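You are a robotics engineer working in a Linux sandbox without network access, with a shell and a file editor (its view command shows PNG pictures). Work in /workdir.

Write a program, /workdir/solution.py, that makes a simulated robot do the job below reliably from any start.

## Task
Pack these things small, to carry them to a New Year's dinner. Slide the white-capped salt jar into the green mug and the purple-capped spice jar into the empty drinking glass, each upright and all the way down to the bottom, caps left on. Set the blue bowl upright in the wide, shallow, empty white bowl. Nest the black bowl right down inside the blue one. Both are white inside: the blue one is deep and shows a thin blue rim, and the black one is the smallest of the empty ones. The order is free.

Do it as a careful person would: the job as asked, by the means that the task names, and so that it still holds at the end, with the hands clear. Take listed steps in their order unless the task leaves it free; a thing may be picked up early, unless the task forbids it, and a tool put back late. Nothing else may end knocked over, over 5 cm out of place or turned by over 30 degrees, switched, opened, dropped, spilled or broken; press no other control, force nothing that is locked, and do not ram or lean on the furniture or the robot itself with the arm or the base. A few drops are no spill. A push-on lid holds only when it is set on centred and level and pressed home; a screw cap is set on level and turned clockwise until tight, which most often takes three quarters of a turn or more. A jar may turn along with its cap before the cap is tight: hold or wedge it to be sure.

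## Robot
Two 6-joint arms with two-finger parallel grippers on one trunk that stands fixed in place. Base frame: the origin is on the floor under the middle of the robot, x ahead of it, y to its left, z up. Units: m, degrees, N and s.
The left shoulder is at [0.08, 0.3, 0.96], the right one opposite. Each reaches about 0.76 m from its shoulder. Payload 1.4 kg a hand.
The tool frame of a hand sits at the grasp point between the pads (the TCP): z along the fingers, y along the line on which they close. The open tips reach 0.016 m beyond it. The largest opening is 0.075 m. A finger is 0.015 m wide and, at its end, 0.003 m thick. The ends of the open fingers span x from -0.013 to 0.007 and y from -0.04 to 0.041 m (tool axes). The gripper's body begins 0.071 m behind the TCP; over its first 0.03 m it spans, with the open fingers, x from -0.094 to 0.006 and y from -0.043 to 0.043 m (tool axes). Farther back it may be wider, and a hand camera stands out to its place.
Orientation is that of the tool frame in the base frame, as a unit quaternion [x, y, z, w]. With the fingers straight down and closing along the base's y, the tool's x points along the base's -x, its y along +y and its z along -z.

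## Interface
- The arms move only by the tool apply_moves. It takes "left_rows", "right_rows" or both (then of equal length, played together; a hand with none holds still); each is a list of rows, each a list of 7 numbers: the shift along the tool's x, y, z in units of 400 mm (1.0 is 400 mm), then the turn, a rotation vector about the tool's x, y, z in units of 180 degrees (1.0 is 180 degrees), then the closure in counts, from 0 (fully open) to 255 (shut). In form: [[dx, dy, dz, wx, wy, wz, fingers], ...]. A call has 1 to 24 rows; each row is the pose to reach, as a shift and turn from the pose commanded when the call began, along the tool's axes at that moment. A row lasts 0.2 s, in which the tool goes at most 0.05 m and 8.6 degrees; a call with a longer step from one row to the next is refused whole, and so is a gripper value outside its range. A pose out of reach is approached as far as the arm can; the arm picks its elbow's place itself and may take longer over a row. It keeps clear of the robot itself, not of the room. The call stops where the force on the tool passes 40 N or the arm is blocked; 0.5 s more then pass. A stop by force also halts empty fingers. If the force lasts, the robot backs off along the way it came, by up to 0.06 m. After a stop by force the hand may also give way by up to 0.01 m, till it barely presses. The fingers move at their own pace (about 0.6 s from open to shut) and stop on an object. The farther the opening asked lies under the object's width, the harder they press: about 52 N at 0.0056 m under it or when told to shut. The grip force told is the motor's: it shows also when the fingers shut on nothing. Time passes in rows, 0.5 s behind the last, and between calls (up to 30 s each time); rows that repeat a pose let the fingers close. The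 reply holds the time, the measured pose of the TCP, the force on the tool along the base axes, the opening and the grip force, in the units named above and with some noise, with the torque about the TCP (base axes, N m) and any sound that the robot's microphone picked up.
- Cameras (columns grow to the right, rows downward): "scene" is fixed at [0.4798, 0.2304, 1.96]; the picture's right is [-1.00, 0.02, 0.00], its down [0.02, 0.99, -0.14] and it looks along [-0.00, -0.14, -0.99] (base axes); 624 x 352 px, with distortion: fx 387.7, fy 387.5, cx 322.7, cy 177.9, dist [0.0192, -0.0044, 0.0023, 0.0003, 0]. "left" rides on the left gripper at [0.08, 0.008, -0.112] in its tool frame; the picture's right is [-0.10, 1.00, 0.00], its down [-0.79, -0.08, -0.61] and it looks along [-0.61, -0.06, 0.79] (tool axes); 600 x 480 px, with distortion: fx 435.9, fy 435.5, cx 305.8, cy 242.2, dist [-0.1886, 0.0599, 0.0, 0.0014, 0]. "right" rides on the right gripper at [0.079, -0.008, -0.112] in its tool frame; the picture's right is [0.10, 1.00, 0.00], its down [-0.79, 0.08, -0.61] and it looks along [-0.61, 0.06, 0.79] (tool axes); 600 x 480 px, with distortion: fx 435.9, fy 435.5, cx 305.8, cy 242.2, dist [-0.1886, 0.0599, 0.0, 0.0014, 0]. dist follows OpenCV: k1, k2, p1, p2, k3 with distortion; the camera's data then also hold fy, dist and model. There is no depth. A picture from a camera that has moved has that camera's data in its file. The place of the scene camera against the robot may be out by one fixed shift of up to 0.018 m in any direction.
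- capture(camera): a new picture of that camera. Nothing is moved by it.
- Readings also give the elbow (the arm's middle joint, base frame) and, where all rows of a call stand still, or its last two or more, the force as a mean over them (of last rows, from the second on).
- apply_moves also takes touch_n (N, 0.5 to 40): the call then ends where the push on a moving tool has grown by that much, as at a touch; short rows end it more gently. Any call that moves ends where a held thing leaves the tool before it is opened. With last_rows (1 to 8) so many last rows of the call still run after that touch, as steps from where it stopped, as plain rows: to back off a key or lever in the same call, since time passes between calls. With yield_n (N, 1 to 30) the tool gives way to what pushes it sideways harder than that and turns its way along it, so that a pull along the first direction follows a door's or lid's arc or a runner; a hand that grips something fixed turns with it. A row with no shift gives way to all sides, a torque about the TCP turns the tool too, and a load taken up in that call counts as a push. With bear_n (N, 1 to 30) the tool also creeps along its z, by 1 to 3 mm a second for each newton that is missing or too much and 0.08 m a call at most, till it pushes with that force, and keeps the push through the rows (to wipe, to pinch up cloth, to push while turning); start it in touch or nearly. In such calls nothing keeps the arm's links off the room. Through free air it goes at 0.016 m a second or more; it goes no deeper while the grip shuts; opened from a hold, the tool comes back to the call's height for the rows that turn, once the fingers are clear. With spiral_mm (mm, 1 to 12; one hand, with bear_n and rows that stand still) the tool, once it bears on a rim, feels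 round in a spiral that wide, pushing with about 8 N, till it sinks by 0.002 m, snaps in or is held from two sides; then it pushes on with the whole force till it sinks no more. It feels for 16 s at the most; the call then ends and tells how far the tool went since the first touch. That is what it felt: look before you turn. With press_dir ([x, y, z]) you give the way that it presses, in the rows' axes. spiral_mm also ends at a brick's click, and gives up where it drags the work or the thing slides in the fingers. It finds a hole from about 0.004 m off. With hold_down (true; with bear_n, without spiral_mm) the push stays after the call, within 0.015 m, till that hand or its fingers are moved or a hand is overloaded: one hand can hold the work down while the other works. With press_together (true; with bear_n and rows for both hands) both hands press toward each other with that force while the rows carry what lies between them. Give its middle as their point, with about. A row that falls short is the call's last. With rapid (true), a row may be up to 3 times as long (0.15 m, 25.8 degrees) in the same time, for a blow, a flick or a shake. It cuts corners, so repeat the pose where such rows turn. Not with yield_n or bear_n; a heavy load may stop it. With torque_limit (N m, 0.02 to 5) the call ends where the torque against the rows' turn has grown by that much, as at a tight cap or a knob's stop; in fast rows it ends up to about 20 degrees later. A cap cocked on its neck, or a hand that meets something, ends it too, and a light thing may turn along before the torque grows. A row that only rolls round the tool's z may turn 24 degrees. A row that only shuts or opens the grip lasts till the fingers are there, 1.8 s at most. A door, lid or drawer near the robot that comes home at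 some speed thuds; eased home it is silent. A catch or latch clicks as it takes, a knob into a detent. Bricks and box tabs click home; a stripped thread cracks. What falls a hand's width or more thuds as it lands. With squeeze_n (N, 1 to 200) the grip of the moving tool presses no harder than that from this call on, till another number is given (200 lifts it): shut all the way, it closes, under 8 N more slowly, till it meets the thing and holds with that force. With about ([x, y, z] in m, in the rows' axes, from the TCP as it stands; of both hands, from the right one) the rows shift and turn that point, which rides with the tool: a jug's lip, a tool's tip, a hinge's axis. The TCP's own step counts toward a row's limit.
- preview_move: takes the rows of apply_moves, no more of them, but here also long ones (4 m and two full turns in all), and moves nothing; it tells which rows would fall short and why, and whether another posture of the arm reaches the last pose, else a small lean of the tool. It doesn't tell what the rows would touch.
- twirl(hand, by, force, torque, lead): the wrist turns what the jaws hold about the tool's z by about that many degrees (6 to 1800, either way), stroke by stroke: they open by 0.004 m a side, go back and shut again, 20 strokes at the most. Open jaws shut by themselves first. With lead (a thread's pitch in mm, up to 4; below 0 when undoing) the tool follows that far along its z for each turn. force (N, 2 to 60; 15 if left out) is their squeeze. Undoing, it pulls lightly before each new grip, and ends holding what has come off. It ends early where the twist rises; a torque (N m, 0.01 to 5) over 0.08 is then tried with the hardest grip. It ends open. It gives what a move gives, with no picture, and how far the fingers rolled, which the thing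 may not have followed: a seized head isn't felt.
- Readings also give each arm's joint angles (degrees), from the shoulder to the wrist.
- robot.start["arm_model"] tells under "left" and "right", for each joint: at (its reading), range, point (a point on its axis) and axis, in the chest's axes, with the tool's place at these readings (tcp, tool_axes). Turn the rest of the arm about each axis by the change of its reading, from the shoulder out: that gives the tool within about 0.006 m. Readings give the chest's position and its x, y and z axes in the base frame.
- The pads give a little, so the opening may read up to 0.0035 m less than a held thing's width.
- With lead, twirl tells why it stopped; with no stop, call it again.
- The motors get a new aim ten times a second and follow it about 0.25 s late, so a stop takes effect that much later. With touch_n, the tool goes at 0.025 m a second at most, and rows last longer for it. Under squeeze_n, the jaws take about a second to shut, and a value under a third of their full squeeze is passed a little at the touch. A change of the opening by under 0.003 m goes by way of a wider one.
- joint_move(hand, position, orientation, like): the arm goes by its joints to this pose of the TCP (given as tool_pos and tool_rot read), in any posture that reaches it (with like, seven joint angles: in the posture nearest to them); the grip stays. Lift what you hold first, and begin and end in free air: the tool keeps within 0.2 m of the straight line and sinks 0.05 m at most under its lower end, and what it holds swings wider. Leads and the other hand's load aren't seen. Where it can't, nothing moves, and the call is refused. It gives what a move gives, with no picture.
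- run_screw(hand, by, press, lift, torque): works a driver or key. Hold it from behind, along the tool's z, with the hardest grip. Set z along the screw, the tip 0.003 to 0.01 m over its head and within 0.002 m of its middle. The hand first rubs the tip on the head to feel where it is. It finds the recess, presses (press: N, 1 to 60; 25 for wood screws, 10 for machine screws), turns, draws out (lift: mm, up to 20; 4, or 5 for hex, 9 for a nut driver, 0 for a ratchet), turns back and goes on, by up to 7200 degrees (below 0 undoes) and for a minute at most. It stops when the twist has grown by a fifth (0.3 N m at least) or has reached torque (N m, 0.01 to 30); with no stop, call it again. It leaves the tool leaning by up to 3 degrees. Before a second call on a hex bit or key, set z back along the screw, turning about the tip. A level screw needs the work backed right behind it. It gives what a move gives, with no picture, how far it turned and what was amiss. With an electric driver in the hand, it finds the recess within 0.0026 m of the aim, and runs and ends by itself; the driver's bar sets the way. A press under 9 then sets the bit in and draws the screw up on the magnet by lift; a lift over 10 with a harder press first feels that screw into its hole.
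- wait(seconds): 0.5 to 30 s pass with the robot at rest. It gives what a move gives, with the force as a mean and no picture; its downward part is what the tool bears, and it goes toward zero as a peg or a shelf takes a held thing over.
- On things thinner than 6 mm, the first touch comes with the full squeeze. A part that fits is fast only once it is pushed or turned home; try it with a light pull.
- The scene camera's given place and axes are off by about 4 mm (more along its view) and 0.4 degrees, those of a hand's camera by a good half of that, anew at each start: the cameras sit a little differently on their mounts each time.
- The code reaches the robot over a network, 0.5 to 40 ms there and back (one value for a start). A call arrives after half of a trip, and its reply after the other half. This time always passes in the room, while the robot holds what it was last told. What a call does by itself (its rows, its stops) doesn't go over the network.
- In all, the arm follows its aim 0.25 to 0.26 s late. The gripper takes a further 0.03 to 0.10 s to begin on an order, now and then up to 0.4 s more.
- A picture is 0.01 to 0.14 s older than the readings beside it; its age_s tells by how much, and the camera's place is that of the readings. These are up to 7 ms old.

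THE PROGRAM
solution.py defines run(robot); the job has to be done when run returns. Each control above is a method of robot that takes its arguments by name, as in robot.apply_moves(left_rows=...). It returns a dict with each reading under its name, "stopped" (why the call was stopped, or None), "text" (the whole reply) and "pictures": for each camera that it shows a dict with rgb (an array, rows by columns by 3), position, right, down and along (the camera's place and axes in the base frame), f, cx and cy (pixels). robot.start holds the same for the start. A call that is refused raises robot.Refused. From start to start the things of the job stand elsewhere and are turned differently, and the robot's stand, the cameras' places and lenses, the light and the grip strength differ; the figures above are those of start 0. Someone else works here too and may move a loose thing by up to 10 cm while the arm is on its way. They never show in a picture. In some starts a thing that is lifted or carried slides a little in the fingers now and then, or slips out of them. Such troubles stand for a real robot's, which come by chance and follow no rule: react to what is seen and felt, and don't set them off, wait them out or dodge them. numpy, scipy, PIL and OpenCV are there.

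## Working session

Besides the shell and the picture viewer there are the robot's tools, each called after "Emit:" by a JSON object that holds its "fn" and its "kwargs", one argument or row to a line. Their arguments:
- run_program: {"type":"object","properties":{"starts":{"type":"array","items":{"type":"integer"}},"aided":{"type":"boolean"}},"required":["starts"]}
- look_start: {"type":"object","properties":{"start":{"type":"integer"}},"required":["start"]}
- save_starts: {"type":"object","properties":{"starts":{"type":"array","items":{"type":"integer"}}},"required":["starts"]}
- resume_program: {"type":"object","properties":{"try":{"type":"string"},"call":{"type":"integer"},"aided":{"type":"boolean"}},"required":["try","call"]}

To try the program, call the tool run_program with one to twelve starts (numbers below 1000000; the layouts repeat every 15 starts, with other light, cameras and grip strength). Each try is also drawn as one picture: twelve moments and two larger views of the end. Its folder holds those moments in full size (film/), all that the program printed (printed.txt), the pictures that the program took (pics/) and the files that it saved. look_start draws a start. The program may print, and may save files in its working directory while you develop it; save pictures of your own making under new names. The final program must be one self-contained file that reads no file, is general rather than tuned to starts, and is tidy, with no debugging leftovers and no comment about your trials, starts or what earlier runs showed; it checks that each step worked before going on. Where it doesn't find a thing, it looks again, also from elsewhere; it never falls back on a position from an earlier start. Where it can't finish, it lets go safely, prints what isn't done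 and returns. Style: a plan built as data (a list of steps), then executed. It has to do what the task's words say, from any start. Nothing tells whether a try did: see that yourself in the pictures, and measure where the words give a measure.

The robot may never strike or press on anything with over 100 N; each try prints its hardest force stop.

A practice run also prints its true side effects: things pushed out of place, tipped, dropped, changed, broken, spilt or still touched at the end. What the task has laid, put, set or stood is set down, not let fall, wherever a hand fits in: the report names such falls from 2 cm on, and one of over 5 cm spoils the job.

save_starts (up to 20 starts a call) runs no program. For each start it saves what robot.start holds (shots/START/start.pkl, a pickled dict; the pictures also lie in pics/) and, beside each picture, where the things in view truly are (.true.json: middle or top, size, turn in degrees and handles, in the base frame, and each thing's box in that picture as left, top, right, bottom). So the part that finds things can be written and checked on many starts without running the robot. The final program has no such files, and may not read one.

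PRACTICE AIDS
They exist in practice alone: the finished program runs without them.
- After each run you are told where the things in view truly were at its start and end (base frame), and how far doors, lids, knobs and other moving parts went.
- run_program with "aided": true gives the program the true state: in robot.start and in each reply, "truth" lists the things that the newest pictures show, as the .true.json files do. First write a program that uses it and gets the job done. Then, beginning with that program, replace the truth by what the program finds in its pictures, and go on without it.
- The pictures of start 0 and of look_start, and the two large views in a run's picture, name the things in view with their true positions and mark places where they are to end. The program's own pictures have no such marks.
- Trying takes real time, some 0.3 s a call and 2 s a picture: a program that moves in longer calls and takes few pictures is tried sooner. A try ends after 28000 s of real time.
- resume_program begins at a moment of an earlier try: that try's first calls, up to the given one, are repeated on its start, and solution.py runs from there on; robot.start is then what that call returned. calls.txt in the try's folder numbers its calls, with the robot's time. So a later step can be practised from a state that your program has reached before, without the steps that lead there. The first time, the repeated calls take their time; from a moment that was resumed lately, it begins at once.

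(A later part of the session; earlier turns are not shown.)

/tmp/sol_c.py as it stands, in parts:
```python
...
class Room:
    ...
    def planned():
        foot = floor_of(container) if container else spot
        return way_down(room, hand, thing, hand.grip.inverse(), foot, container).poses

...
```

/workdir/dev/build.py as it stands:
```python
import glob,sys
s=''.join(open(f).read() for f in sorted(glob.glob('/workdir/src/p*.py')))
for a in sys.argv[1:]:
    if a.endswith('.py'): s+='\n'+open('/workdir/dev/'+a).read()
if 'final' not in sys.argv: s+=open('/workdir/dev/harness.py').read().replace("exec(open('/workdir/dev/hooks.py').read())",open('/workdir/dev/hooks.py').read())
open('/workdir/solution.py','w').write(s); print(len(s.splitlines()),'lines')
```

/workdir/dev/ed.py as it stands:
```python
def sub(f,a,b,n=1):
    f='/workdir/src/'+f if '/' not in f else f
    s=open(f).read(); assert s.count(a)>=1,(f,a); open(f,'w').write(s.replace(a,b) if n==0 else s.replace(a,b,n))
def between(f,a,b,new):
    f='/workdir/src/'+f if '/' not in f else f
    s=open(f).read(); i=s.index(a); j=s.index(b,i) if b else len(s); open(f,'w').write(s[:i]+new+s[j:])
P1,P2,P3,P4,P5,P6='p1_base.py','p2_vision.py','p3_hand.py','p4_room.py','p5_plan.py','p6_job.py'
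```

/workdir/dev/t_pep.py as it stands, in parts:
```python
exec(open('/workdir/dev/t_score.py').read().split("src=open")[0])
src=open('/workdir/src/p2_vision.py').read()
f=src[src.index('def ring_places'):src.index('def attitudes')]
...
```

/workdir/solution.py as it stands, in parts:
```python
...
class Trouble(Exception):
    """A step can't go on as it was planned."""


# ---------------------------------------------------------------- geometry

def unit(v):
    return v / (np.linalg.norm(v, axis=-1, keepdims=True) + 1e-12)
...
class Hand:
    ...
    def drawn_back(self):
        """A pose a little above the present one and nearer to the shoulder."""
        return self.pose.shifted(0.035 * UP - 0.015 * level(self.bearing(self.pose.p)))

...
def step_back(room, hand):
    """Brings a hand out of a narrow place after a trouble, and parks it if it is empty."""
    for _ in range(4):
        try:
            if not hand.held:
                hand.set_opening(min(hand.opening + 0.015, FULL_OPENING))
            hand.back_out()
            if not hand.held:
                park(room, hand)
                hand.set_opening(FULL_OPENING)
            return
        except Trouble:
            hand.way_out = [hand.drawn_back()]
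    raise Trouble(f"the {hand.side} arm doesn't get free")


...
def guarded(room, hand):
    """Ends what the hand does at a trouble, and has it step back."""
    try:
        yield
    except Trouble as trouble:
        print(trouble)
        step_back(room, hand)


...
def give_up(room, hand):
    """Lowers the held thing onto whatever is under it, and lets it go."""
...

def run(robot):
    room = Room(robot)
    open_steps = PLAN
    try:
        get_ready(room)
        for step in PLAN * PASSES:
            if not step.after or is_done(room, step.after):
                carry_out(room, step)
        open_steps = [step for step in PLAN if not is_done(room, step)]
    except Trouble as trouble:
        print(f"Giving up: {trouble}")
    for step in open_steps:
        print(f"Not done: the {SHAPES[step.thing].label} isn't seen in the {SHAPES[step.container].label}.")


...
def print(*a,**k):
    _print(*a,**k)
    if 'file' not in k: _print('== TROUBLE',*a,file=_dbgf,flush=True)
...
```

```bash
cd /workdir && cp -r src dev/src_bak5 && python3 - <<'E'
exec(open('dev/ed.py').read())
sub(P1,'''    """A step can't go on as it was planned."""
''','''    """A step can't go on as it was planned."""


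# What ends a step: a trouble, or a picture or pose from which nothing can be reckoned.
SETBACKS = (Trouble, ValueError, IndexError)
''')
sub(P6,'''    """Ends what the hand does at a trouble, and has it step back."""
    try:
        yield
    except Trouble as trouble:
        print(trouble)
''','''    """Ends what the hand does at a setback, and has it step back."""
    try:
        yield
    except SETBACKS as setback:
        print(setback)
''')
sub(P6,'''            return
        except Trouble:
            hand.way_out = [hand.drawn_back()]''','''            return
        except SETBACKS:
            hand.way_out = [hand.drawn_back()]''')
sub(P6,'''def run(robot):
''','''def withdraw(room):
    """Lets go of whatever is held, and takes the hands out of the way."""
    for hand in room.hands:
        with suppress(*SETBACKS):
            if hand.held:
                give_up(room, hand)
            step_back(room, hand)


def run(robot):
''')
sub(P6,'''    except Trouble as trouble:
        print(f"Giving up: {trouble}")
''','''    except SETBACKS as setback:
        print(f"Giving up: {setback}")
        withdraw(room)
''')
E
python3 dev/build.py final && python3 - <<'E'
import ast,re,collections
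s=open('/workdir/solution.py').read(); t=ast.parse(s)
names=collections.Counter(re.findall(r'[A-Za-z_][A-Za-z_0-9]*',s))
defs=set()
for n in ast.walk(t):
    if isinstance(n,(ast.FunctionDef,ast.ClassDef)): defs.add(n.name)
    if isinstance(n,(ast.Import,ast.ImportFrom)): defs|={a.asname or a.name for a in n.names}
    if isinstance(n,ast.Name) and isinstance(n.ctx,ast.Store): defs.add(n.id)
    if isinstance(n,ast.Attribute) and isinstance(n.ctx,ast.Store): defs.add(n.attr)
print('unused',[d for d in defs if names[d]<2])
for f in ast.walk(t):
    if isinstance(f,ast.FunctionDef):
        st={n.id for n in ast.walk(f) if isinstance(n,ast.Name) and isinstance(n.ctx,ast.Store)}|{a.arg for a in f.args.args}
        ld={n.id for n in ast.walk(f) if isinstance(n,ast.Name) and isinstance(n.ctx,ast.Load)}
        u=st-ld-{'_','self'}
        if u: print(f.name,u)
print([(i+1,len(l)) for i,l in enumerate(s.splitlines()) if len(l)>118])
print([ (i+1) for i,l in enumerate(s.splitlines()) if l!=l.rstrip()])
E
grep -n -i -E "open\(|truth|trial|start [0-9]|debug|dbg" solution.py | head -40; sed -n '/^class Chain/,+3p' solution.py; grep -n -B3 -A1 '^# ---' solution.py | head -80
```

```text
1984 lines
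unused ['run']
give_up {'room'}
samples {'view'}
[]
[]
748:        trial = Thing(name, pose.shifted(flat(near)))
749:        moves = (view.project(trial.top + shifts) - view.project(trial.top))[:, None]
750:        edges = list(trial.samples(bare))[:None if trial.is_jar else 1]
756:        options.append((match.max(), Thing(name, trial.pose.shifted(shifts[match.argmax()]))))
758:    for _, trial in sorted(options, key=lambda option: -option[0]):
759:        if all(np.linalg.norm(trial.top - other.top) + np.linalg.norm(trial.foot - other.foot) > 0.04
761:            chosen.append(trial)
1236:        for trial in guesses:
1237:            holder = self.container_of(trial)
1238:            if holder in (None, container) and np.linalg.norm(trial.foot - thing.foot) < 0.15:
1239:                fit([view], STILL, [trial], [IN_CONTAINER if holder else ON_COUNTER], (5, 3, 2))
1240:                if view.support(trial).beats(support):
1241:                    thing.pose = trial.pose
1257:    def resting_poses(self, views, trial):
1259:        container = self.container_of(trial)
1261:        off_base = abs(trial.foot[2] - base)
1262:        if trial.tilt < np.radians(12) and off_base < 0.012:
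1263:            upright = Thing.standing(trial.name, flat(trial.top) + base * UP)
1266:        if trial.lies:
1267:            lying = Thing.lying(trial.name, flat(trial.middle) + COUNTER * UP, heading_of(trial.axis))
1270:        sunk = trial.pose.to_base(trial.skin())[:, 2].min() < COUNTER - 0.007
1271:        if (trial.has_fallen or off_base > 0.007) and not sunk:
1272:            yield 1.0, trial
1276:        trials = self.upright_guesses(views, name, near) + (fallen_things(views[0], name, near) * (name in GRASPS))
1277:        trials += [copy(self.things[name])] if name in self.things else []
1278:        for trial in trials:
1279:            refine(views, trial)
1281:                   for trial in trials for weight, thing in self.resting_poses(views, trial)
class Chain:
    """Closed-form kinematics of one arm, with its lengths taken from the arm model.

    The joints are heading, shoulder (from upright), elbow bend, wrist bend,
31-SETBACKS = (Trouble, ValueError, IndexError)
32-
33-
34:# ---------------------------------------------------------------- geometry
35-
--
211-        angles = angles - offsets
212-        room = np.minimum(angles - self.limits[:, 0], self.limits[:, 1] - angles)
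213-        return np.minimum(stretch, 0.15 * room.min(-1))
214:# ------------------------------------------------------------------ things
215-
--
407-    return flanks.radius * outward + heights[:, None] * UP, UP + 0 * outward, -outward
408-
409-
410:# ------------------------------------------------------------------ vision
411-
--
826-    return ahead[2 + first + np.argmax(strength[first:first + 4])]
827-
828-
829:# ------------------------------------------------------------------- hands
830-
--
1076-        self.play(np.zeros((2, 6)), **options)
1077-
1078-
1079:# ---------------------------------------------------------------- the room
1080-
--
1373-            self.things = real
1374-
1375-
1376:# ---------------------------------------------------------------- planning
1377-
--
1628-    return grip if merit > TIGHT + 0.001 else None
1629-
1630-
1631:# ------------------------------------------------------------------ skills
1632-
--
1912-        room.leeway -= np.linalg.norm(bowl.foot - before)
1913-
1914-
1915:# ----------------------------------------------------------------- the job
1916-
```

```bash
cd /workdir && python3 - <<'E'
import re
exec(open('dev/ed.py').read())
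sub(P6,'''    """Lets go of whatever is held, and takes the hands out of the way."""
    for hand in room.hands:
        with suppress(*SETBACKS):
            if hand.held:
                give_up(room, hand)
            step_back(room, hand)
''','''    """Lets go of whatever is still held, and takes that hand out of the way."""
    for hand in room.hands:
        if hand.held:
            with suppress(*SETBACKS):
                give_up(room, hand)
                step_back(room, hand)
''')
s=open('src/p2_vision.py').read(); open('src/p2_vision.py','w').write('\n\n'+s)
s=open('src/p2_vision.py').read(); open('src/p2_vision.py','w').write(re.sub(r'\btrial\b','guess',s))
s=open('src/p4_room.py').read(); s=re.sub(r'\btrials\b','guesses',re.sub(r'\btrial\b','guess',s)); open('src/p4_room.py','w').write(s)
E
python3 dev/build.py final; diff <(cat dev/src_bak5/p*.py) solution.py | grep '^[<>]' | cut -c1-150; awk 'length>118' solution.py; python3 -c "import solution"; cp solution.py dev/final_v1.py
```

```text
1986 lines
> # What ends a step: a trouble, or a picture or pose from which nothing can be reckoned.
> SETBACKS = (Trouble, ValueError, IndexError)
> 
> 
> 
> 
<         trial = Thing(name, pose.shifted(flat(near)))
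<         moves = (view.project(trial.top + shifts) - view.project(trial.top))[:, None]
<         edges = list(trial.samples(bare))[:None if trial.is_jar else 1]
>         guess = Thing(name, pose.shifted(flat(near)))
>         moves = (view.project(guess.top + shifts) - view.project(guess.top))[:, None]
>         edges = list(guess.samples(bare))[:None if guess.is_jar else 1]
<         options.append((match.max(), Thing(name, trial.pose.shifted(shifts[match.argmax()]))))
>         options.append((match.max(), Thing(name, guess.pose.shifted(shifts[match.argmax()]))))
<     for _, trial in sorted(options, key=lambda option: -option[0]):
<         if all(np.linalg.norm(trial.top - other.top) + np.linalg.norm(trial.foot - other.foot) > 0.04
>     for _, guess in sorted(options, key=lambda option: -option[0]):
>         if all(np.linalg.norm(guess.top - other.top) + np.linalg.norm(guess.foot - other.foot) > 0.04
<             chosen.append(trial)
>             chosen.append(guess)
<         for trial in guesses:
<             holder = self.container_of(trial)
<             if holder in (None, container) and np.linalg.norm(trial.foot - thing.foot) < 0.15:
<                 fit([view], STILL, [trial], [IN_CONTAINER if holder else ON_COUNTER], (5, 3, 2))
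<                 if view.support(trial).beats(support):
<                     thing.pose = trial.pose
>         for guess in guesses:
>             holder = self.container_of(guess)
>             if holder in (None, container) and np.linalg.norm(guess.foot - thing.foot) < 0.15:
>                 fit([view], STILL, [guess], [IN_CONTAINER if holder else ON_COUNTER], (5, 3, 2))
>                 if view.support(guess).beats(support):
>                     thing.pose = guess.pose
<     def resting_poses(self, views, trial):
>     def resting_poses(self, views, guess):
<         container = self.container_of(trial)
>         container = self.container_of(guess)
<         off_base = abs(trial.foot[2] - base)
<         if trial.tilt < np.radians(12) and off_base < 0.012:
<             upright = Thing.standing(trial.name, flat(trial.top) + base * UP)
>         off_base = abs(guess.foot[2] - base)
>         if guess.tilt < np.radians(12) and off_base < 0.012:
>             upright = Thing.standing(guess.name, flat(guess.top) + base * UP)
<         if trial.lies:
<             lying = Thing.lying(trial.name, flat(trial.middle) + COUNTER * UP, heading_of(trial.axis))
>         if guess.lies:
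>             lying = Thing.lying(guess.name, flat(guess.middle) + COUNTER * UP, heading_of(guess.axis))
<         sunk = trial.pose.to_base(trial.skin())[:, 2].min() < COUNTER - 0.007
<         if (trial.has_fallen or off_base > 0.007) and not sunk:
<             yield 1.0, trial
>         sunk = guess.pose.to_base(guess.skin())[:, 2].min() < COUNTER - 0.007
>         if (guess.has_fallen or off_base > 0.007) and not sunk:
>             yield 1.0, guess
<         trials = self.upright_guesses(views, name, near) + (fallen_things(views[0], name, near) * (name in GRASPS))
<         trials += [copy(self.things[name])] if name in self.things else []
<         for trial in trials:
<             refine(views, trial)
>         guesses = self.upright_guesses(views, name, near) + (fallen_things(views[0], name, near) * (name in GRASPS))
>         guesses += [copy(self.things[name])] if name in self.things else []
>         for guess in guesses:
>             refine(views, guess)
<                    for trial in trials for weight, thing in self.resting_poses(views, trial)
>                    for guess in guesses for weight, thing in self.resting_poses(views, guess)
<         except Trouble:
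>         except SETBACKS:
<     """Ends what the hand does at a trouble, and has it step back."""
>     """Ends what the hand does at a setback, and has it step back."""
<     except Trouble as trouble:
<         print(trouble)
>     except SETBACKS as setback:
>         print(setback)
> def withdraw(room):
>     """Lets go of whatever is still held, and takes that hand out of the way."""
>     for hand in room.hands:
>         if hand.held:
>             with suppress(*SETBACKS):
>                 give_up(room, hand)
>                 step_back(room, hand)
> 
> 
<     except Trouble as trouble:
<         print(f"Giving up: {trouble}")
>     except SETBACKS as setback:
>         print(f"Giving up: {setback}")
>         withdraw(room)
```

Emit:
{"fn": "run_program", "kwargs": {
  "starts": [150,151,152,153,154,155,156,157,158,159],
  "aided": false
}}

```text
start 150: the program ran to its end; ended at 452 s after 328 calls; force stops 0; side effects: none; picture: runs/023_start150/film.png
truly, at the start (base frame, m): coarse salt jar middle [0.665, -0.14, 0.954], turned -90.0 degrees; mug middle [0.7, 0.095, 0.961], turned -161.0 degrees; garlic powder jar middle [0.665, 0.231, 0.957], turned -162.0 degrees; tumbler middle [0.645, 0.337, 0.96], turned -78.0 degrees; noodle bowl middle [0.505, -0.168, 0.956], turned -72.0 degrees; pasta bowl middle [0.489, 0.086, 0.936], turned -180.0 degrees; cereal bowl middle [0.487, 0.357, 0.948], turned -95.0 degrees; top drawer middle [0.628, -0.199, 0.784], slid to 0.0 (shut 0.0, open 0.475); garlic powder cap middle [0.665, 0.231, 0.995], turned -162.0 degrees; pan cupboard door middle [0.429, 0.291, 0.513], turned to 0.0 degrees (shut 0.0, open 108.0); coarse salt cap middle [0.665, -0.14, 0.989], turned -90.0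 degrees; second drawer middle [0.628, -0.199, 0.639], slid to 0.0 (shut 0.0, open 0.475); black pepper jar middle [0.725, -0.215, 0.957], turned -70.0 degrees; rear left burner knob middle [0.719, -0.443, 0.925], turned to 0.0 degrees (shut 0.0, open 150.0); black pepper cap middle [0.725, -0.215, 0.995], turned -70.0 degrees
truly, at the end (base frame, m): mug middle [0.702, 0.097, 0.961], turned -165.0 degrees; garlic powder jar middle [0.644, 0.337, 0.969], turned -151.0 degrees; tumbler middle [0.645, 0.337, 0.96], turned -78.0 degrees; noodle bowl middle [0.488, 0.088, 0.963], turned -43.0 degrees; pasta bowl middle [0.489, 0.086, 0.936], turned -180.0 degrees; cereal bowl middle [0.489, 0.088, 0.973], turned -133.0 degrees; teaspoon middle [0.545, -0.591, 0.921], turned -90.0 degrees
truly, parts that move: top drawer slides from 0 (shut) to 475 (open) mm: 0 at the start, 0 to 0 on the way, 0 at the end; pan cupboard door turns from 0 (shut) to 108 (open) degrees: 0 at the start, 0 to 0 on the way, 0 at the end; second drawer slides from 0 (shut) to 475 (open) mm: 0 at the start, 0 to 0 on the way, 0 at the end; rear left burner knob turns from 0 (shut) to 150 (open) degrees: 0 at the start, 0 to 0 on the way, 0 at the end; oven mode dial turns from 0 (shut) to 270 (open) degrees: 0 at the start, 0 to 0 on the way, 0 at the end; pepper mill crank turns from 0 (shut) to 360 (open) degrees: 0 at the start, 0 to 0 on the way, 0 at the end; kitchen scale tare button slides from 0 (shut) to 2 (open) mm: -0 at the start, -0 to -0 on the way, -0 at the end; front left burner knob turns from 0 (shut) to 150 (open) degrees: 0 at the start, 0 to 0 on the way, 0 at the end
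right arm: the salt jar has slipped out

start 151: the program ran to its end; ended at 402 s after 294 calls; force stops 0; side effects: none; picture: runs/023_start151/film.png
truly, at the start (base frame, m): coarse salt jar middle [0.665, -0.09, 0.954], turned -90.0 degrees; mug middle [0.733, 0.039, 0.961], turned 47.0 degrees; garlic powder jar middle [0.703, 0.242, 0.957], turned 118.0 degrees; tumbler middle [0.659, 0.507, 0.96], turned -89.0 degrees; noodle bowl middle [0.495, -0.076, 0.956], turned -84.0 degrees; pasta bowl middle [0.507, 0.168, 0.936], turned 85.0 degrees; cereal bowl middle [0.5, 0.472, 0.948], turned -140.0 degrees; top drawer middle [0.628, -0.149, 0.784], slid to 0.0 (shut 0.0, open 0.475); pan cupboard door middle [0.429, 0.341, 0.513], turned to 0.0 degrees (shut 0.0, open 108.0); garlic powder cap middle [0.703, 0.242, 0.995], turned 118.0 degrees; coarse salt cap middle [0.665, -0.09, 0.989], turned -90.0 degrees; second drawer middle [0.628, -0.149, 0.639], slid to 0.0 (shut 0.0, open 0.475); black pepper jar middle [0.725, -0.165, 0.957], turned -70.0 degrees
truly, at the end (base frame, m): coarse salt jar middle [0.73, 0.028, 0.961], turned -80.0 degrees; mug middle [0.735, 0.04, 0.961], turned 51.0 degrees; garlic powder jar middle [0.659, 0.502, 0.969], turned -150.0 degrees; tumbler middle [0.659, 0.507, 0.96], turned -89.0 degrees; noodle bowl middle [0.502, 0.169, 0.963], turned -59.0 degrees; pasta bowl middle [0.507, 0.168, 0.936], turned 85.0 degrees; cereal bowl middle [0.501, 0.167, 0.972], turned 180.0 degrees; teaspoon middle [0.545, -0.541, 0.921], turned -90.0 degrees; rice glass middle [0.54, -0.65, 0.96], turned -90.0 degrees
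truly, parts that move: top drawer slides from 0 (shut) to 475 (open) mm: 0 at the start, 0 to 0 on the way, 0 at the end; pan cupboard door turns from 0 (shut) to 108 (open) degrees: 0 at the start, 0 to 0 on the way, 0 at the end; second drawer slides from 0 (shut) to 475 (open) mm: 0 at the start, 0 to 0 on the way, 0 at the end; oven mode dial turns from 0 (shut) to 270 (open) degrees: 0 at the start, 0 to 0 on the way, 0 at the end; pepper mill crank turns from 0 (shut) to 360 (open) degrees: 0 at the start, 0 to 0 on the way, 0 at the end; rear left burner knob turns from 0 (shut) to 150 (open) degrees: 0 at the start, 0 to 0 on the way, 0 at the end; kitchen scale tare button slides from 0 (shut) to 2 (open) mm: -0 at the start, -0 to -0 on the way, -0 at the end; front left burner knob turns from 0 (shut) to 150 (open) degrees: 0 at the start, 0 to 0 on the way, 0 at the end

start 152: the program ran to its end; ended at 368 s after 272 calls; force stops 0; side effects: none; picture: runs/023_start152/film.png
truly, at the start (base frame, m): coarse salt jar middle [0.665, -0.29, 0.954], turned -90.0 degrees; mug middle [0.714, -0.156, 0.961], turned -159.0 degrees; garlic powder jar middle [0.704, 0.131, 0.957], turned -4.0 degrees; tumbler middle [0.635, 0.268, 0.96], turned -2.0 degrees; noodle bowl middle [0.52, -0.37, 0.956], turned 89.0 degrees; pasta bowl middle [0.497, -0.101, 0.936], turned -84.0 degrees; cereal bowl middle [0.469, 0.215, 0.948], turned 168.0 degrees; top drawer middle [0.628, -0.349, 0.784], slid to 0.0 (shut 0.0, open 0.475); coarse salt cap middle [0.665, -0.29, 0.989], turned -90.0 degrees; second drawer middle [0.628, -0.349, 0.639], slid to 0.0 (shut 0.0, open 0.475); pan cupboard door middle [0.429, 0.141, 0.513], turned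 to 0.0 degrees (shut 0.0, open 108.0); black pepper jar middle [0.725, -0.365, 0.957], turned -70.0 degrees; black pepper cap middle [0.725, -0.365, 0.995], turned -70.0 degrees; garlic powder cap middle [0.704, 0.131, 0.995], turned -4.0 degrees
truly, at the end (base frame, m): coarse salt jar middle [0.737, -0.148, 0.961], turned -55.0 degrees; mug middle [0.715, -0.157, 0.961], turned -159.0 degrees; garlic powder jar middle [0.638, 0.266, 0.969], turned -30.0 degrees; tumbler middle [0.635, 0.268, 0.96], turned -2.0 degrees; noodle bowl middle [0.497, -0.1, 0.963], turned 123.0 degrees; pasta bowl middle [0.497, -0.101, 0.936], turned -84.0 degrees; cereal bowl middle [0.497, -0.1, 0.972], turned 126.0 degrees
truly, parts that move: top drawer slides from 0 (shut) to 475 (open) mm: 0 at the start, 0 to 0 on the way, 0 at the end; second drawer slides from 0 (shut) to 475 (open) mm: 0 at the start, 0 to 0 on the way, 0 at the end; pan cupboard door turns from 0 (shut) to 108 (open) degrees: 0 at the start, 0 to 0 on the way, 0 at the end; rear left burner knob turns from 0 (shut) to 150 (open) degrees: 0 at the start, 0 to 0 on the way, 0 at the end; pepper mill crank turns from 0 (shut) to 360 (open) degrees: 0 at the start, 0 to 0 on the way, 0 at the end; kitchen scale tare button slides from 0 (shut) to 2 (open) mm: -0 at the start, -0 to -0 on the way, -0 at the end; oven mode dial turns from 0 (shut) to 270 (open) degrees: 0 at the start, 0 to 0 on the way, 0 at the end; front left burner knob turns from 0 (shut) to 150 (open) degrees: 0 at the start, 0 to 0 on the way, 0 at the end
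the black bowl isn't at its place

start 153: the program ran to its end; ended at 396 s after 296 calls; force stops 0; side effects: none; picture: runs/023_start153/film.png
truly, at the start (base frame, m): coarse salt jar middle [0.665, -0.19, 0.954], turned -90.0 degrees; mug middle [0.73, -0.005, 0.961], turned -76.0 degrees; garlic powder jar middle [0.679, 0.193, 0.957], turned -59.0 degrees; tumbler middle [0.641, 0.331, 0.96], turned -35.0 degrees; noodle bowl middle [0.473, -0.288, 0.956], turned 177.0 degrees; pasta bowl middle [0.506, 0.062, 0.936], turned 99.0 degrees; cereal bowl middle [0.493, 0.305, 0.948], turned -178.0 degrees; oven mode dial middle [0.367, -0.63, 0.812], turned to 0.0 degrees (shut 0.0, open 270.0); top drawer middle [0.628, -0.249, 0.784], slid to 0.0 (shut 0.0, open 0.475); pan cupboard door middle [0.429, 0.241, 0.513], turned to 0.0 degrees (shut 0.0, open 108.0); garlic powder cap middle [0.679, 0.193, 0.995], turned -59.0 degrees; coarse salt cap middle [0.665, -0.19, 0.989], turned -90.0 degrees; second drawer middle [0.628, -0.249, 0.639], slid to 0.0 (shut 0.0, open 0.475)
truly, at the end (base frame, m): coarse salt jar middle [0.733, 0.013, 0.961], turned -67.0 degrees; mug middle [0.732, -0.006, 0.961], turned -76.0 degrees; garlic powder jar middle [0.642, 0.337, 0.969], turned -98.0 degrees; tumbler middle [0.641, 0.331, 0.96], turned -35.0 degrees; noodle bowl middle [0.501, 0.061, 0.963], turned -143.0 degrees; pasta bowl middle [0.506, 0.062, 0.936], turned 99.0 degrees; cereal bowl middle [0.503, 0.061, 0.972], turned 158.0 degrees; oven mode dial middle [0.367, -0.63, 0.812], turned to 0.0 degrees (shut 0.0, open 270.0)
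truly, parts that move: oven mode dial turns from 0 (shut) to 270 (open) degrees: 0 at the start, 0 to 0 on the way, 0 at the end; top drawer slides from 0 (shut) to 475 (open) mm: 0 at the start, 0 to 0 on the way, 0 at the end; pan cupboard door turns from 0 (shut) to 108 (open) degrees: 0 at the start, 0 to 0 on the way, 0 at the end; second drawer slides from 0 (shut) to 475 (open) mm: 0 at the start, 0 to 0 on the way, 0 at the end; rear left burner knob turns from 0 (shut) to 150 (open) degrees: 0 at the start, 0 to 0 on the way, 0 at the end; pepper mill crank turns from 0 (shut) to 360 (open) degrees: 0 at the start, 0 to 0 on the way, 0 at the end; kitchen scale tare button slides from 0 (shut) to 2 (open) mm: -0 at the start, -0 to -0 on the way, -0 at the end; front left burner knob turns from 0 (shut) to 150 (open) degrees: 0 at the start, 0 to 0 on the way, 0 at the end

start 154: the program ran to its end; ended at 345 s after 255 calls; force stops 0; side effects: none; picture: runs/023_start154/film.png
truly, at the start (base frame, m): coarse salt jar middle [0.665, -0.19, 0.954], turned -90.0 degrees; mug middle [0.74, -0.025, 0.961], turned 20.0 degrees; garlic powder jar middle [0.696, 0.172, 0.957], turned -131.0 degrees; tumbler middle [0.653, 0.272, 0.96], turned -8.0 degrees; noodle bowl middle [0.503, -0.21, 0.956], turned 89.0 degrees; pasta bowl middle [0.504, 0.05, 0.936], turned -85.0 degrees; cereal bowl middle [0.494, 0.395, 0.948], turned 61.0 degrees; top drawer middle [0.628, -0.249, 0.784], slid to 0.0 (shut 0.0, open 0.475); coarse salt cap middle [0.665, -0.19, 0.989], turned -90.0 degrees; pan cupboard door middle [0.429, 0.241, 0.513], turned to 0.0 degrees (shut 0.0, open 108.0); second drawer middle [0.628, -0.249, 0.639],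 slid to 0.0 (shut 0.0, open 0.475); black pepper jar middle [0.725, -0.265, 0.957], turned -70.0 degrees; garlic powder cap middle [0.696, 0.172, 0.995], turned -131.0 degrees; black pepper cap middle [0.725, -0.265, 0.995], turned -70.0 degrees; teaspoon middle [0.545, -0.641, 0.921], turned -90.0 degrees
truly, at the end (base frame, m): coarse salt jar middle [0.727, -0.026, 0.961], turned -78.0 degrees; mug middle [0.74, -0.024, 0.961], turned 20.0 degrees; garlic powder jar middle [0.657, 0.272, 0.969], turned -107.0 degrees; tumbler middle [0.653, 0.272, 0.96], turned -7.0 degrees; noodle bowl middle [0.502, 0.051, 0.963], turned 117.0 degrees; pasta bowl middle [0.504, 0.05, 0.936], turned -85.0 degrees; cereal bowl middle [0.502, 0.05, 0.972], turned 16.0 degrees; oven mode dial middle [0.367, -0.63, 0.812], turned to 0.0 degrees (shut 0.0, open 270.0)
truly, parts that move: top drawer slides from 0 (shut) to 475 (open) mm: 0 at the start, 0 to 0 on the way, 0 at the end; pan cupboard door turns from 0 (shut) to 108 (open) degrees: 0 at the start, 0 to 0 on the way, 0 at the end; second drawer slides from 0 (shut) to 475 (open) mm: 0 at the start, 0 to 0 on the way, 0 at the end; oven mode dial turns from 0 (shut) to 270 (open) degrees: 0 at the start, 0 to 0 on the way, 0 at the end; rear left burner knob turns from 0 (shut) to 150 (open) degrees: 0 at the start, 0 to 0 on the way, 0 at the end; pepper mill crank turns from 0 (shut) to 360 (open) degrees: 0 at the start, 0 to 0 on the way, 0 at the end; kitchen scale tare button slides from 0 (shut) to 2 (open) mm: -0 at the start, -0 to -0 on the way, -0 at the end; front left burner knob turns from 0 (shut) to 150 (open) degrees: 0 at the start, 0 to 0 on the way, 0 at the end

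start 155: the program ran to its end; ended at 416 s after 303 calls; force stops 0; side effects: none; picture: runs/023_start155/film.png
truly, at the start (base frame, m): coarse salt jar middle [0.665, -0.09, 0.954], turned -90.0 degrees; mug middle [0.745, 0.132, 0.961], turned 98.0 degrees; garlic powder jar middle [0.706, 0.238, 0.957], turned -74.0 degrees; tumbler middle [0.643, 0.428, 0.96], turned 0.0 degrees; noodle bowl middle [0.496, -0.132, 0.956], turned 122.0 degrees; pasta bowl middle [0.53, 0.16, 0.936], turned -90.0 degrees; cereal bowl middle [0.493, 0.378, 0.948], turned -6.0 degrees; oven mode dial middle [0.367, -0.53, 0.812], turned to 0.0 degrees (shut 0.0, open 270.0); teaspoon middle [0.545, -0.541, 0.921], turned -90.0 degrees; top drawer middle [0.628, -0.149, 0.784], slid to 0.0 (shut 0.0, open 0.475); pan cupboard door middle [0.429, 0.341, 0.513], turned to 0.0 degrees (shut 0.0, open 108.0); garlic powder cap middle [0.706, 0.238, 0.995], turned -74.0 degrees; rear left burner knob middle [0.719, -0.393, 0.925], turned to 0.0 degrees (shut 0.0, open 150.0); rice glass middle [0.54, -0.65, 0.96], turned -90.0 degrees; coarse salt cap middle [0.665, -0.09, 0.989], turned -90.0 degrees; second drawer middle [0.628, -0.149, 0.639], slid to 0.0 (shut 0.0, open 0.475)
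truly, at the end (base frame, m): coarse salt jar middle [0.752, 0.114, 0.961], turned -112.0 degrees; mug middle [0.744, 0.131, 0.961], turned 99.0 degrees; garlic powder jar middle [0.644, 0.433, 0.969], turned -63.0 degrees; tumbler middle [0.643, 0.429, 0.96], turned -1.0 degrees; noodle bowl middle [0.524, 0.147, 0.963], turned 148.0 degrees; pasta bowl middle [0.53, 0.159, 0.936], turned -90.0 degrees; cereal bowl middle [0.525, 0.147, 0.972], turned -32.0 degrees; oven mode dial middle [0.367, -0.53, 0.812], turned to 0.0 degrees (shut 0.0, open 270.0); teaspoon middle [0.545, -0.541, 0.921], turned -90.0 degrees; rice glass middle [0.54, -0.65, 0.96], turned -90.0 degrees
truly, parts that move: oven mode dial turns from 0 (shut) to 270 (open) degrees: 0 at the start, 0 to 0 on the way, 0 at the end; top drawer slides from 0 (shut) to 475 (open) mm: 0 at the start, 0 to 0 on the way, 0 at the end; pan cupboard door turns from 0 (shut) to 108 (open) degrees: 0 at the start, 0 to 0 on the way, 0 at the end; rear left burner knob turns from 0 (shut) to 150 (open) degrees: 0 at the start, 0 to 0 on the way, 0 at the end; second drawer slides from 0 (shut) to 475 (open) mm: 0 at the start, 0 to 0 on the way, 0 at the end; pepper mill crank turns from 0 (shut) to 360 (open) degrees: 0 at the start, 0 to 0 on the way, 0 at the end; kitchen scale tare button slides from 0 (shut) to 2 (open) mm: -0 at the start, -0 to -0 on the way, -0 at the end; front left burner knob turns from 0 (shut) to 150 (open) degrees: 0 at the start, 0 to 0 on the way, 0 at the end
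right arm: stopped in row 3 (right hand): the arm was blocked; the commanded pose is now the measured one
right arm: stopped in row 3 (right hand): the arm was blocked; the commanded pose is now the measured one
right arm: stopped in row 4 (right hand): the arm was blocked; the commanded pose is now the measured one

start 156: the program ran to its end; ended at 473 s after 358 calls; force stops 0; side effects: none; picture: runs/023_start156/film.png
truly, at the start (base frame, m): coarse salt jar middle [0.665, -0.09, 0.954], turned -90.0 degrees; mug middle [0.724, 0.025, 0.961], turned 7.0 degrees; garlic powder jar middle [0.708, 0.246, 0.957], turned -89.0 degrees; tumbler middle [0.635, 0.395, 0.96], turned -104.0 degrees; noodle bowl middle [0.505, -0.159, 0.956], turned 80.0 degrees; pasta bowl middle [0.491, 0.187, 0.936], turned 92.0 degrees; cereal bowl middle [0.469, 0.425, 0.948], turned 70.0 degrees; oven mode dial middle [0.367, -0.53, 0.812], turned to 0.0 degrees (shut 0.0, open 270.0); teaspoon middle [0.545, -0.541, 0.921], turned -90.0 degrees; top drawer middle [0.628, -0.149, 0.784], slid to 0.0 (shut 0.0, open 0.475); pan cupboard door middle [0.429, 0.341, 0.513], turned to 0.0 degrees (shut 0.0, open 108.0); garlic powder cap middle [0.708, 0.246, 0.995], turned -89.0 degrees; rice glass middle [0.54, -0.65, 0.96], turned -90.0 degrees; rear left burner knob middle [0.719, -0.393, 0.925], turned to 0.0 degrees (shut 0.0, open 150.0); coarse salt cap middle [0.665, -0.09, 0.989], turned -90.0 degrees; second drawer middle [0.628, -0.149, 0.639], slid to 0.0 (shut 0.0, open 0.475)
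truly, at the end (base frame, m): coarse salt jar middle [0.709, 0.021, 0.961], turned -64.0 degrees; mug middle [0.723, 0.025, 0.961], turned 9.0 degrees; garlic powder jar middle [0.636, 0.396, 0.969], turned -31.0 degrees; tumbler middle [0.635, 0.395, 0.96], turned -104.0 degrees; noodle bowl middle [0.485, 0.187, 0.963], turned 108.0 degrees; pasta bowl middle [0.491, 0.187, 0.936], turned 92.0 degrees; cereal bowl middle [0.486, 0.186, 0.973], turned 42.0 degrees; oven mode dial middle [0.367, -0.53, 0.812], turned to 0.0 degrees (shut 0.0, open 270.0); teaspoon middle [0.545, -0.541, 0.921], turned -90.0 degrees; rice glass middle [0.54, -0.65, 0.96], turned -90.0 degrees
truly, parts that move: oven mode dial turns from 0 (shut) to 270 (open) degrees: 0 at the start, 0 to 0 on the way, 0 at the end; top drawer slides from 0 (shut) to 475 (open) mm: 0 at the start, 0 to 0 on the way, 0 at the end; pan cupboard door turns from 0 (shut) to 108 (open) degrees: 0 at the start, 0 to 0 on the way, 0 at the end; rear left burner knob turns from 0 (shut) to 150 (open) degrees: 0 at the start, 0 to 0 on the way, 0 at the end; second drawer slides from 0 (shut) to 475 (open) mm: 0 at the start, 0 to 0 on the way, 0 at the end; pepper mill crank turns from 0 (shut) to 360 (open) degrees: 0 at the start, 0 to 0 on the way, 0 at the end; kitchen scale tare button slides from 0 (shut) to 2 (open) mm: -0 at the start, -0 to -0 on the way, -0 at the end; front left burner knob turns from 0 (shut) to 150 (open) degrees: 0 at the start, 0 to 0 on the way, 0 at the end
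the blue bowl isn't at its place
the blue bowl isn't at its place
the blue bowl isn't at its place
left arm: the black bowl has slipped out

start 157: the program ran to its end; ended at 332 s after 247 calls; force stops 0; side effects: none; picture: runs/023_start157/film.png
truly, at the start (base frame, m): coarse salt jar middle [0.615, -0.09, 0.954], turned -90.0 degrees; mug middle [0.687, 0.036, 0.961], turned 136.0 degrees; garlic powder jar middle [0.657, 0.209, 0.957], turned -126.0 degrees; tumbler middle [0.6, 0.41, 0.96], turned -90.0 degrees; noodle bowl middle [0.458, -0.129, 0.956], turned -173.0 degrees; pasta bowl middle [0.48, 0.16, 0.936], turned -90.0 degrees; cereal bowl middle [0.452, 0.466, 0.948], turned 173.0 degrees; oven mode dial middle [0.317, -0.53, 0.812], turned to 0.0 degrees (shut 0.0, open 270.0); teaspoon middle [0.495, -0.541, 0.921], turned -90.0 degrees; rice glass middle [0.49, -0.65, 0.96], turned -90.0 degrees; top drawer middle [0.578, -0.149, 0.784], slid to 0.0 (shut 0.0, open 0.475); rear left burner knob middle [0.669, -0.393, 0.925], turned to 0.0 degrees (shut 0.0, open 150.0); pan cupboard door middle [0.379, 0.341, 0.513], turned to 0.0 degrees (shut 0.0, open 108.0); front left burner knob middle [0.669, -0.493, 0.925], turned to 0.0 degrees (shut 0.0, open 150.0); garlic powder cap middle [0.657, 0.209, 0.995], turned -126.0 degrees; second drawer middle [0.578, -0.149, 0.639], slid to 0.0 (shut 0.0, open 0.475)
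truly, at the end (base frame, m): coarse salt jar middle [0.703, 0.027, 0.961], turned -83.0 degrees; mug middle [0.687, 0.037, 0.961], turned 135.0 degrees; garlic powder jar middle [0.596, 0.406, 0.969], turned -60.0 degrees; tumbler middle [0.6, 0.41, 0.96], turned -90.0 degrees; noodle bowl middle [0.479, 0.161, 0.963], turned -143.0 degrees; pasta bowl middle [0.48, 0.16, 0.936], turned -90.0 degrees; cereal bowl middle [0.479, 0.16, 0.973], turned 130.0 degrees; oven mode dial middle [0.317, -0.53, 0.812], turned to 0.0 degrees (shut 0.0, open 270.0); teaspoon middle [0.495, -0.541, 0.921], turned -90.0 degrees; rice glass middle [0.49, -0.65, 0.96], turned -90.0 degrees; garlic powder cap middle [0.596, 0.406, 1.007], turned -60.0 degrees
truly, parts that move: oven mode dial turns from 0 (shut) to 270 (open) degrees: 0 at the start, 0 to 0 on the way, 0 at the end; top drawer slides from 0 (shut) to 475 (open) mm: 0 at the start, 0 to 0 on the way, 0 at the end; rear left burner knob turns from 0 (shut) to 150 (open) degrees: 0 at the start, 0 to 0 on the way, 0 at the end; pan cupboard door turns from 0 (shut) to 108 (open) degrees: 0 at the start, 0 to 0 on the way, 0 at the end; front left burner knob turns from 0 (shut) to 150 (open) degrees: 0 at the start, 0 to 0 on the way, 0 at the end; second drawer slides from 0 (shut) to 475 (open) mm: 0 at the start, 0 to 0 on the way, 0 at the end; pepper mill crank turns from 0 (shut) to 360 (open) degrees: 0 at the start, 0 to 0 on the way, 0 at the end; kitchen scale tare button slides from 0 (shut) to 2 (open) mm: -0 at the start, -0 to -0 on the way, -0 at the end

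start 158: the program ran to its end; ended at 619 s after 428 calls; force stops 0; side effects: none; picture: runs/023_start158/film.png
truly, at the start (base frame, m): coarse salt jar middle [0.665, -0.19, 0.954], turned -90.0 degrees; mug middle [0.747, 0.005, 0.961], turned -85.0 degrees; garlic powder jar middle [0.694, 0.152, 0.957], turned 136.0 degrees; tumbler middle [0.653, 0.353, 0.96], turned -9.0 degrees; noodle bowl middle [0.472, -0.196, 0.956], turned -2.0 degrees; pasta bowl middle [0.519, 0.042, 0.936], turned 93.0 degrees; cereal bowl middle [0.496, 0.359, 0.948], turned 96.0 degrees; top drawer middle [0.628, -0.249, 0.784], slid to 0.0 (shut 0.0, open 0.475); oven mode dial middle [0.367, -0.63, 0.812], turned to 0.0 degrees (shut 0.0, open 270.0); coarse salt cap middle [0.665, -0.19, 0.989], turned -90.0 degrees; pan cupboard door middle [0.429, 0.241, 0.513], turned to 0.0 degrees (shut 0.0, open 108.0); second drawer middle [0.628, -0.249, 0.639], slid to 0.0 (shut 0.0, open 0.475); black pepper jar middle [0.725, -0.265, 0.957], turned -70.0 degrees; garlic powder cap middle [0.694, 0.152, 0.995], turned 136.0 degrees; black pepper cap middle [0.725, -0.265, 0.995], turned -70.0 degrees; teaspoon middle [0.545, -0.641, 0.921], turned -90.0 degrees
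truly, at the end (base frame, m): coarse salt jar middle [0.745, 0.024, 0.961], turned -122.0 degrees; mug middle [0.747, 0.005, 0.961], turned -85.0 degrees; garlic powder jar middle [0.654, 0.358, 0.969], turned -154.0 degrees; tumbler middle [0.652, 0.353, 0.96], turned -10.0 degrees; noodle bowl middle [0.519, 0.044, 0.963], turned 33.0 degrees; pasta bowl middle [0.519, 0.042, 0.936], turned 93.0 degrees; cereal bowl middle [0.52, 0.044, 0.973], turned 64.0 degrees; oven mode dial middle [0.367, -0.63, 0.812], turned to 0.0 degrees (shut 0.0, open 270.0)
truly, parts that move: top drawer slides from 0 (shut) to 475 (open) mm: 0 at the start, 0 to 0 on the way, 0 at the end; oven mode dial turns from 0 (shut) to 270 (open) degrees: 0 at the start, 0 to 0 on the way, 0 at the end; pan cupboard door turns from 0 (shut) to 108 (open) degrees: 0 at the start, 0 to 0 on the way, 0 at the end; second drawer slides from 0 (shut) to 475 (open) mm: 0 at the start, 0 to 0 on the way, 0 at the end; pepper mill crank turns from 0 (shut) to 360 (open) degrees: 0 at the start, 0 to 0 on the way, 0 at the end; rear left burner knob turns from 0 (shut) to 150 (open) degrees: 0 at the start, 0 to 0 on the way, 0 at the end; kitchen scale tare button slides from 0 (shut) to 2 (open) mm: -0 at the start, -0 to -0 on the way, -0 at the end; front left burner knob turns from 0 (shut) to 150 (open) degrees: 0 at the start, 0 to 0 on the way, 0 at the end
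the blue bowl has moved
left arm: the black bowl has slipped out
the salt jar isn't at its place
left arm: the salt jar has slipped out

start 159: the program ran to its end; ended at 411 s after 308 calls; force stops 0; side effects: none; picture: runs/023_start159/film.png
truly, at the start (base frame, m): coarse salt jar middle [0.665, -0.29, 0.954], turned -90.0 degrees; mug middle [0.731, -0.075, 0.961], turned 101.0 degrees; garlic powder jar middle [0.682, 0.127, 0.957], turned -19.0 degrees; tumbler middle [0.65, 0.284, 0.96], turned -8.0 degrees; noodle bowl middle [0.52, -0.319, 0.956], turned -179.0 degrees; pasta bowl middle [0.53, -0.04, 0.936], turned -90.0 degrees; cereal bowl middle [0.464, 0.219, 0.948], turned 10.0 degrees; top drawer middle [0.628, -0.349, 0.784], slid to 0.0 (shut 0.0, open 0.475); coarse salt cap middle [0.665, -0.29, 0.989], turned -90.0 degrees; second drawer middle [0.628, -0.349, 0.639], slid to 0.0 (shut 0.0, open 0.475); pan cupboard door middle [0.429, 0.141, 0.513], turned to 0.0 degrees (shut 0.0, open 108.0); black pepper jar middle [0.725, -0.365, 0.957], turned -70.0 degrees; garlic powder cap middle [0.682, 0.127, 0.995], turned -19.0 degrees; black pepper cap middle [0.725, -0.365, 0.995], turned -70.0 degrees
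truly, at the end (base frame, m): coarse salt jar middle [0.739, -0.09, 0.961], turned -50.0 degrees; mug middle [0.731, -0.076, 0.961], turned 100.0 degrees; garlic powder jar middle [0.651, 0.285, 0.969], turned -45.0 degrees; tumbler middle [0.65, 0.284, 0.96], turned -8.0 degrees; noodle bowl middle [0.53, -0.037, 0.963], turned -130.0 degrees; pasta bowl middle [0.53, -0.04, 0.936], turned -90.0 degrees; cereal bowl middle [0.532, -0.038, 0.972], turned -32.0 degrees
truly, parts that move: top drawer slides from 0 (shut) to 475 (open) mm: 0 at the start, 0 to 0 on the way, 0 at the end; second drawer slides from 0 (shut) to 475 (open) mm: 0 at the start, 0 to 0 on the way, 0 at the end; pan cupboard door turns from 0 (shut) to 108 (open) degrees: 0 at the start, 0 to 0 on the way, 0 at the end; pepper mill crank turns from 0 (shut) to 360 (open) degrees: 0 at the start, 0 to 0 on the way, 0 at the end; rear left burner knob turns from 0 (shut) to 150 (open) degrees: 0 at the start, 0 to 0 on the way, 0 at the end; kitchen scale tare button slides from 0 (shut) to 2 (open) mm: -0 at the start, -0 to -0 on the way, -0 at the end; oven mode dial turns from 0 (shut) to 270 (open) degrees: 0 at the start, 0 to 0 on the way, 0 at the end; front left burner knob turns from 0 (shut) to 150 (open) degrees: 0 at the start, 0 to 0 on the way, 0 at the end
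the blue bowl isn't at its place
left arm: the black bowl has slipped out
```

View /workdir/runs/023_start150/film.png

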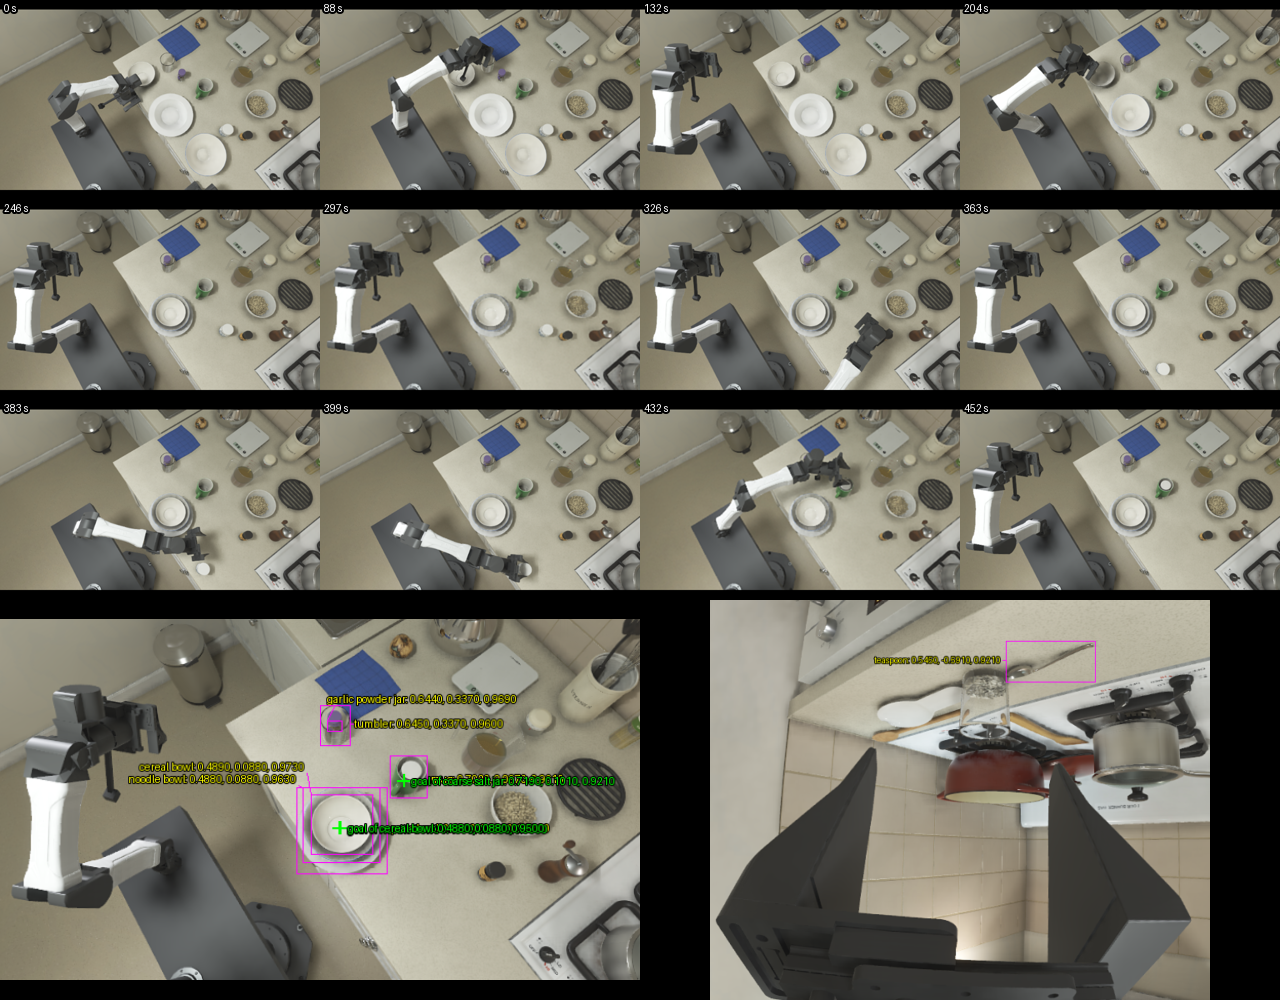

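```bash
cd /workdir && ls runs/023_start155 runs/023_start155/film | head -40; cat runs/023_start155/printed.txt; grep -n -i -B6 -A4 "block" runs/023_start155/calls.txt | cut -c1-260 | head -80; head -5 runs/023_start155/calls.txt | cut -c1-300
```

```text
runs/023_start155:
calls.txt
film
film.png
pics
printed.txt
solution.py

runs/023_start155/film:
00_0s.png
01_69s.png
02_114s.png
03_146s.png
04_209s.png
05_254s.png
06_289s.png
07_324s.png
08_356s.png
09_368s.png
10_401s.png
11_416s.png
right arm: stopped in row 3 (right hand): the arm was blocked; the commanded pose is now the measured one
right arm: stopped in row 3 (right hand): the arm was blocked; the commanded pose is now the measured one
right arm: stopped in row 4 (right hand): the arm was blocked; the commanded pose is now the measured one
1 1.8 s apply_moves
2 3.7 s apply_moves
3 6.0 s apply_moves
4 7.8 s apply_moves
5 9.7 s apply_moves
```

View /workdir/runs/023_start155/film.png

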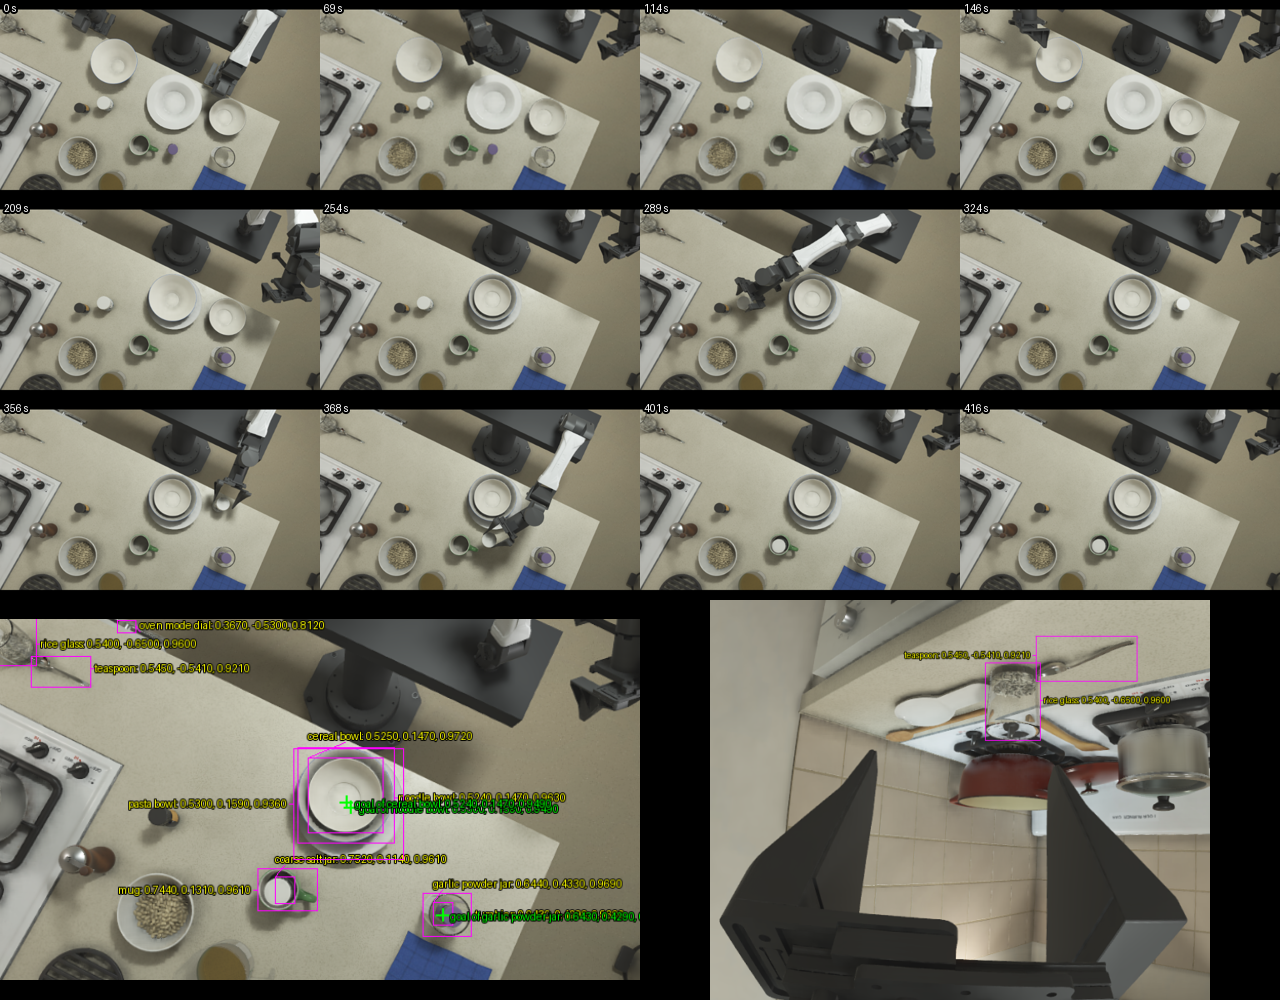

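```bash
cd /workdir && python3 dev/build.py && cat dev/s.sh
```

```text
2108 lines
#!/bin/bash
# short view of a try's debug log: s.sh RUN [from-pattern] [lines]
awk -v p="${2:-MOVE}" '$0~p{f=1} f' /workdir/runs/$1/debug.txt | grep -E "MOVE|==|SET DOWN|EXAMINED|^   foot|stopped|squeeze|grip|UNSEEN|LOOK \{|Trace|Error|cpu" | cut -c1-${4:-190} | head -${3:-70}
```

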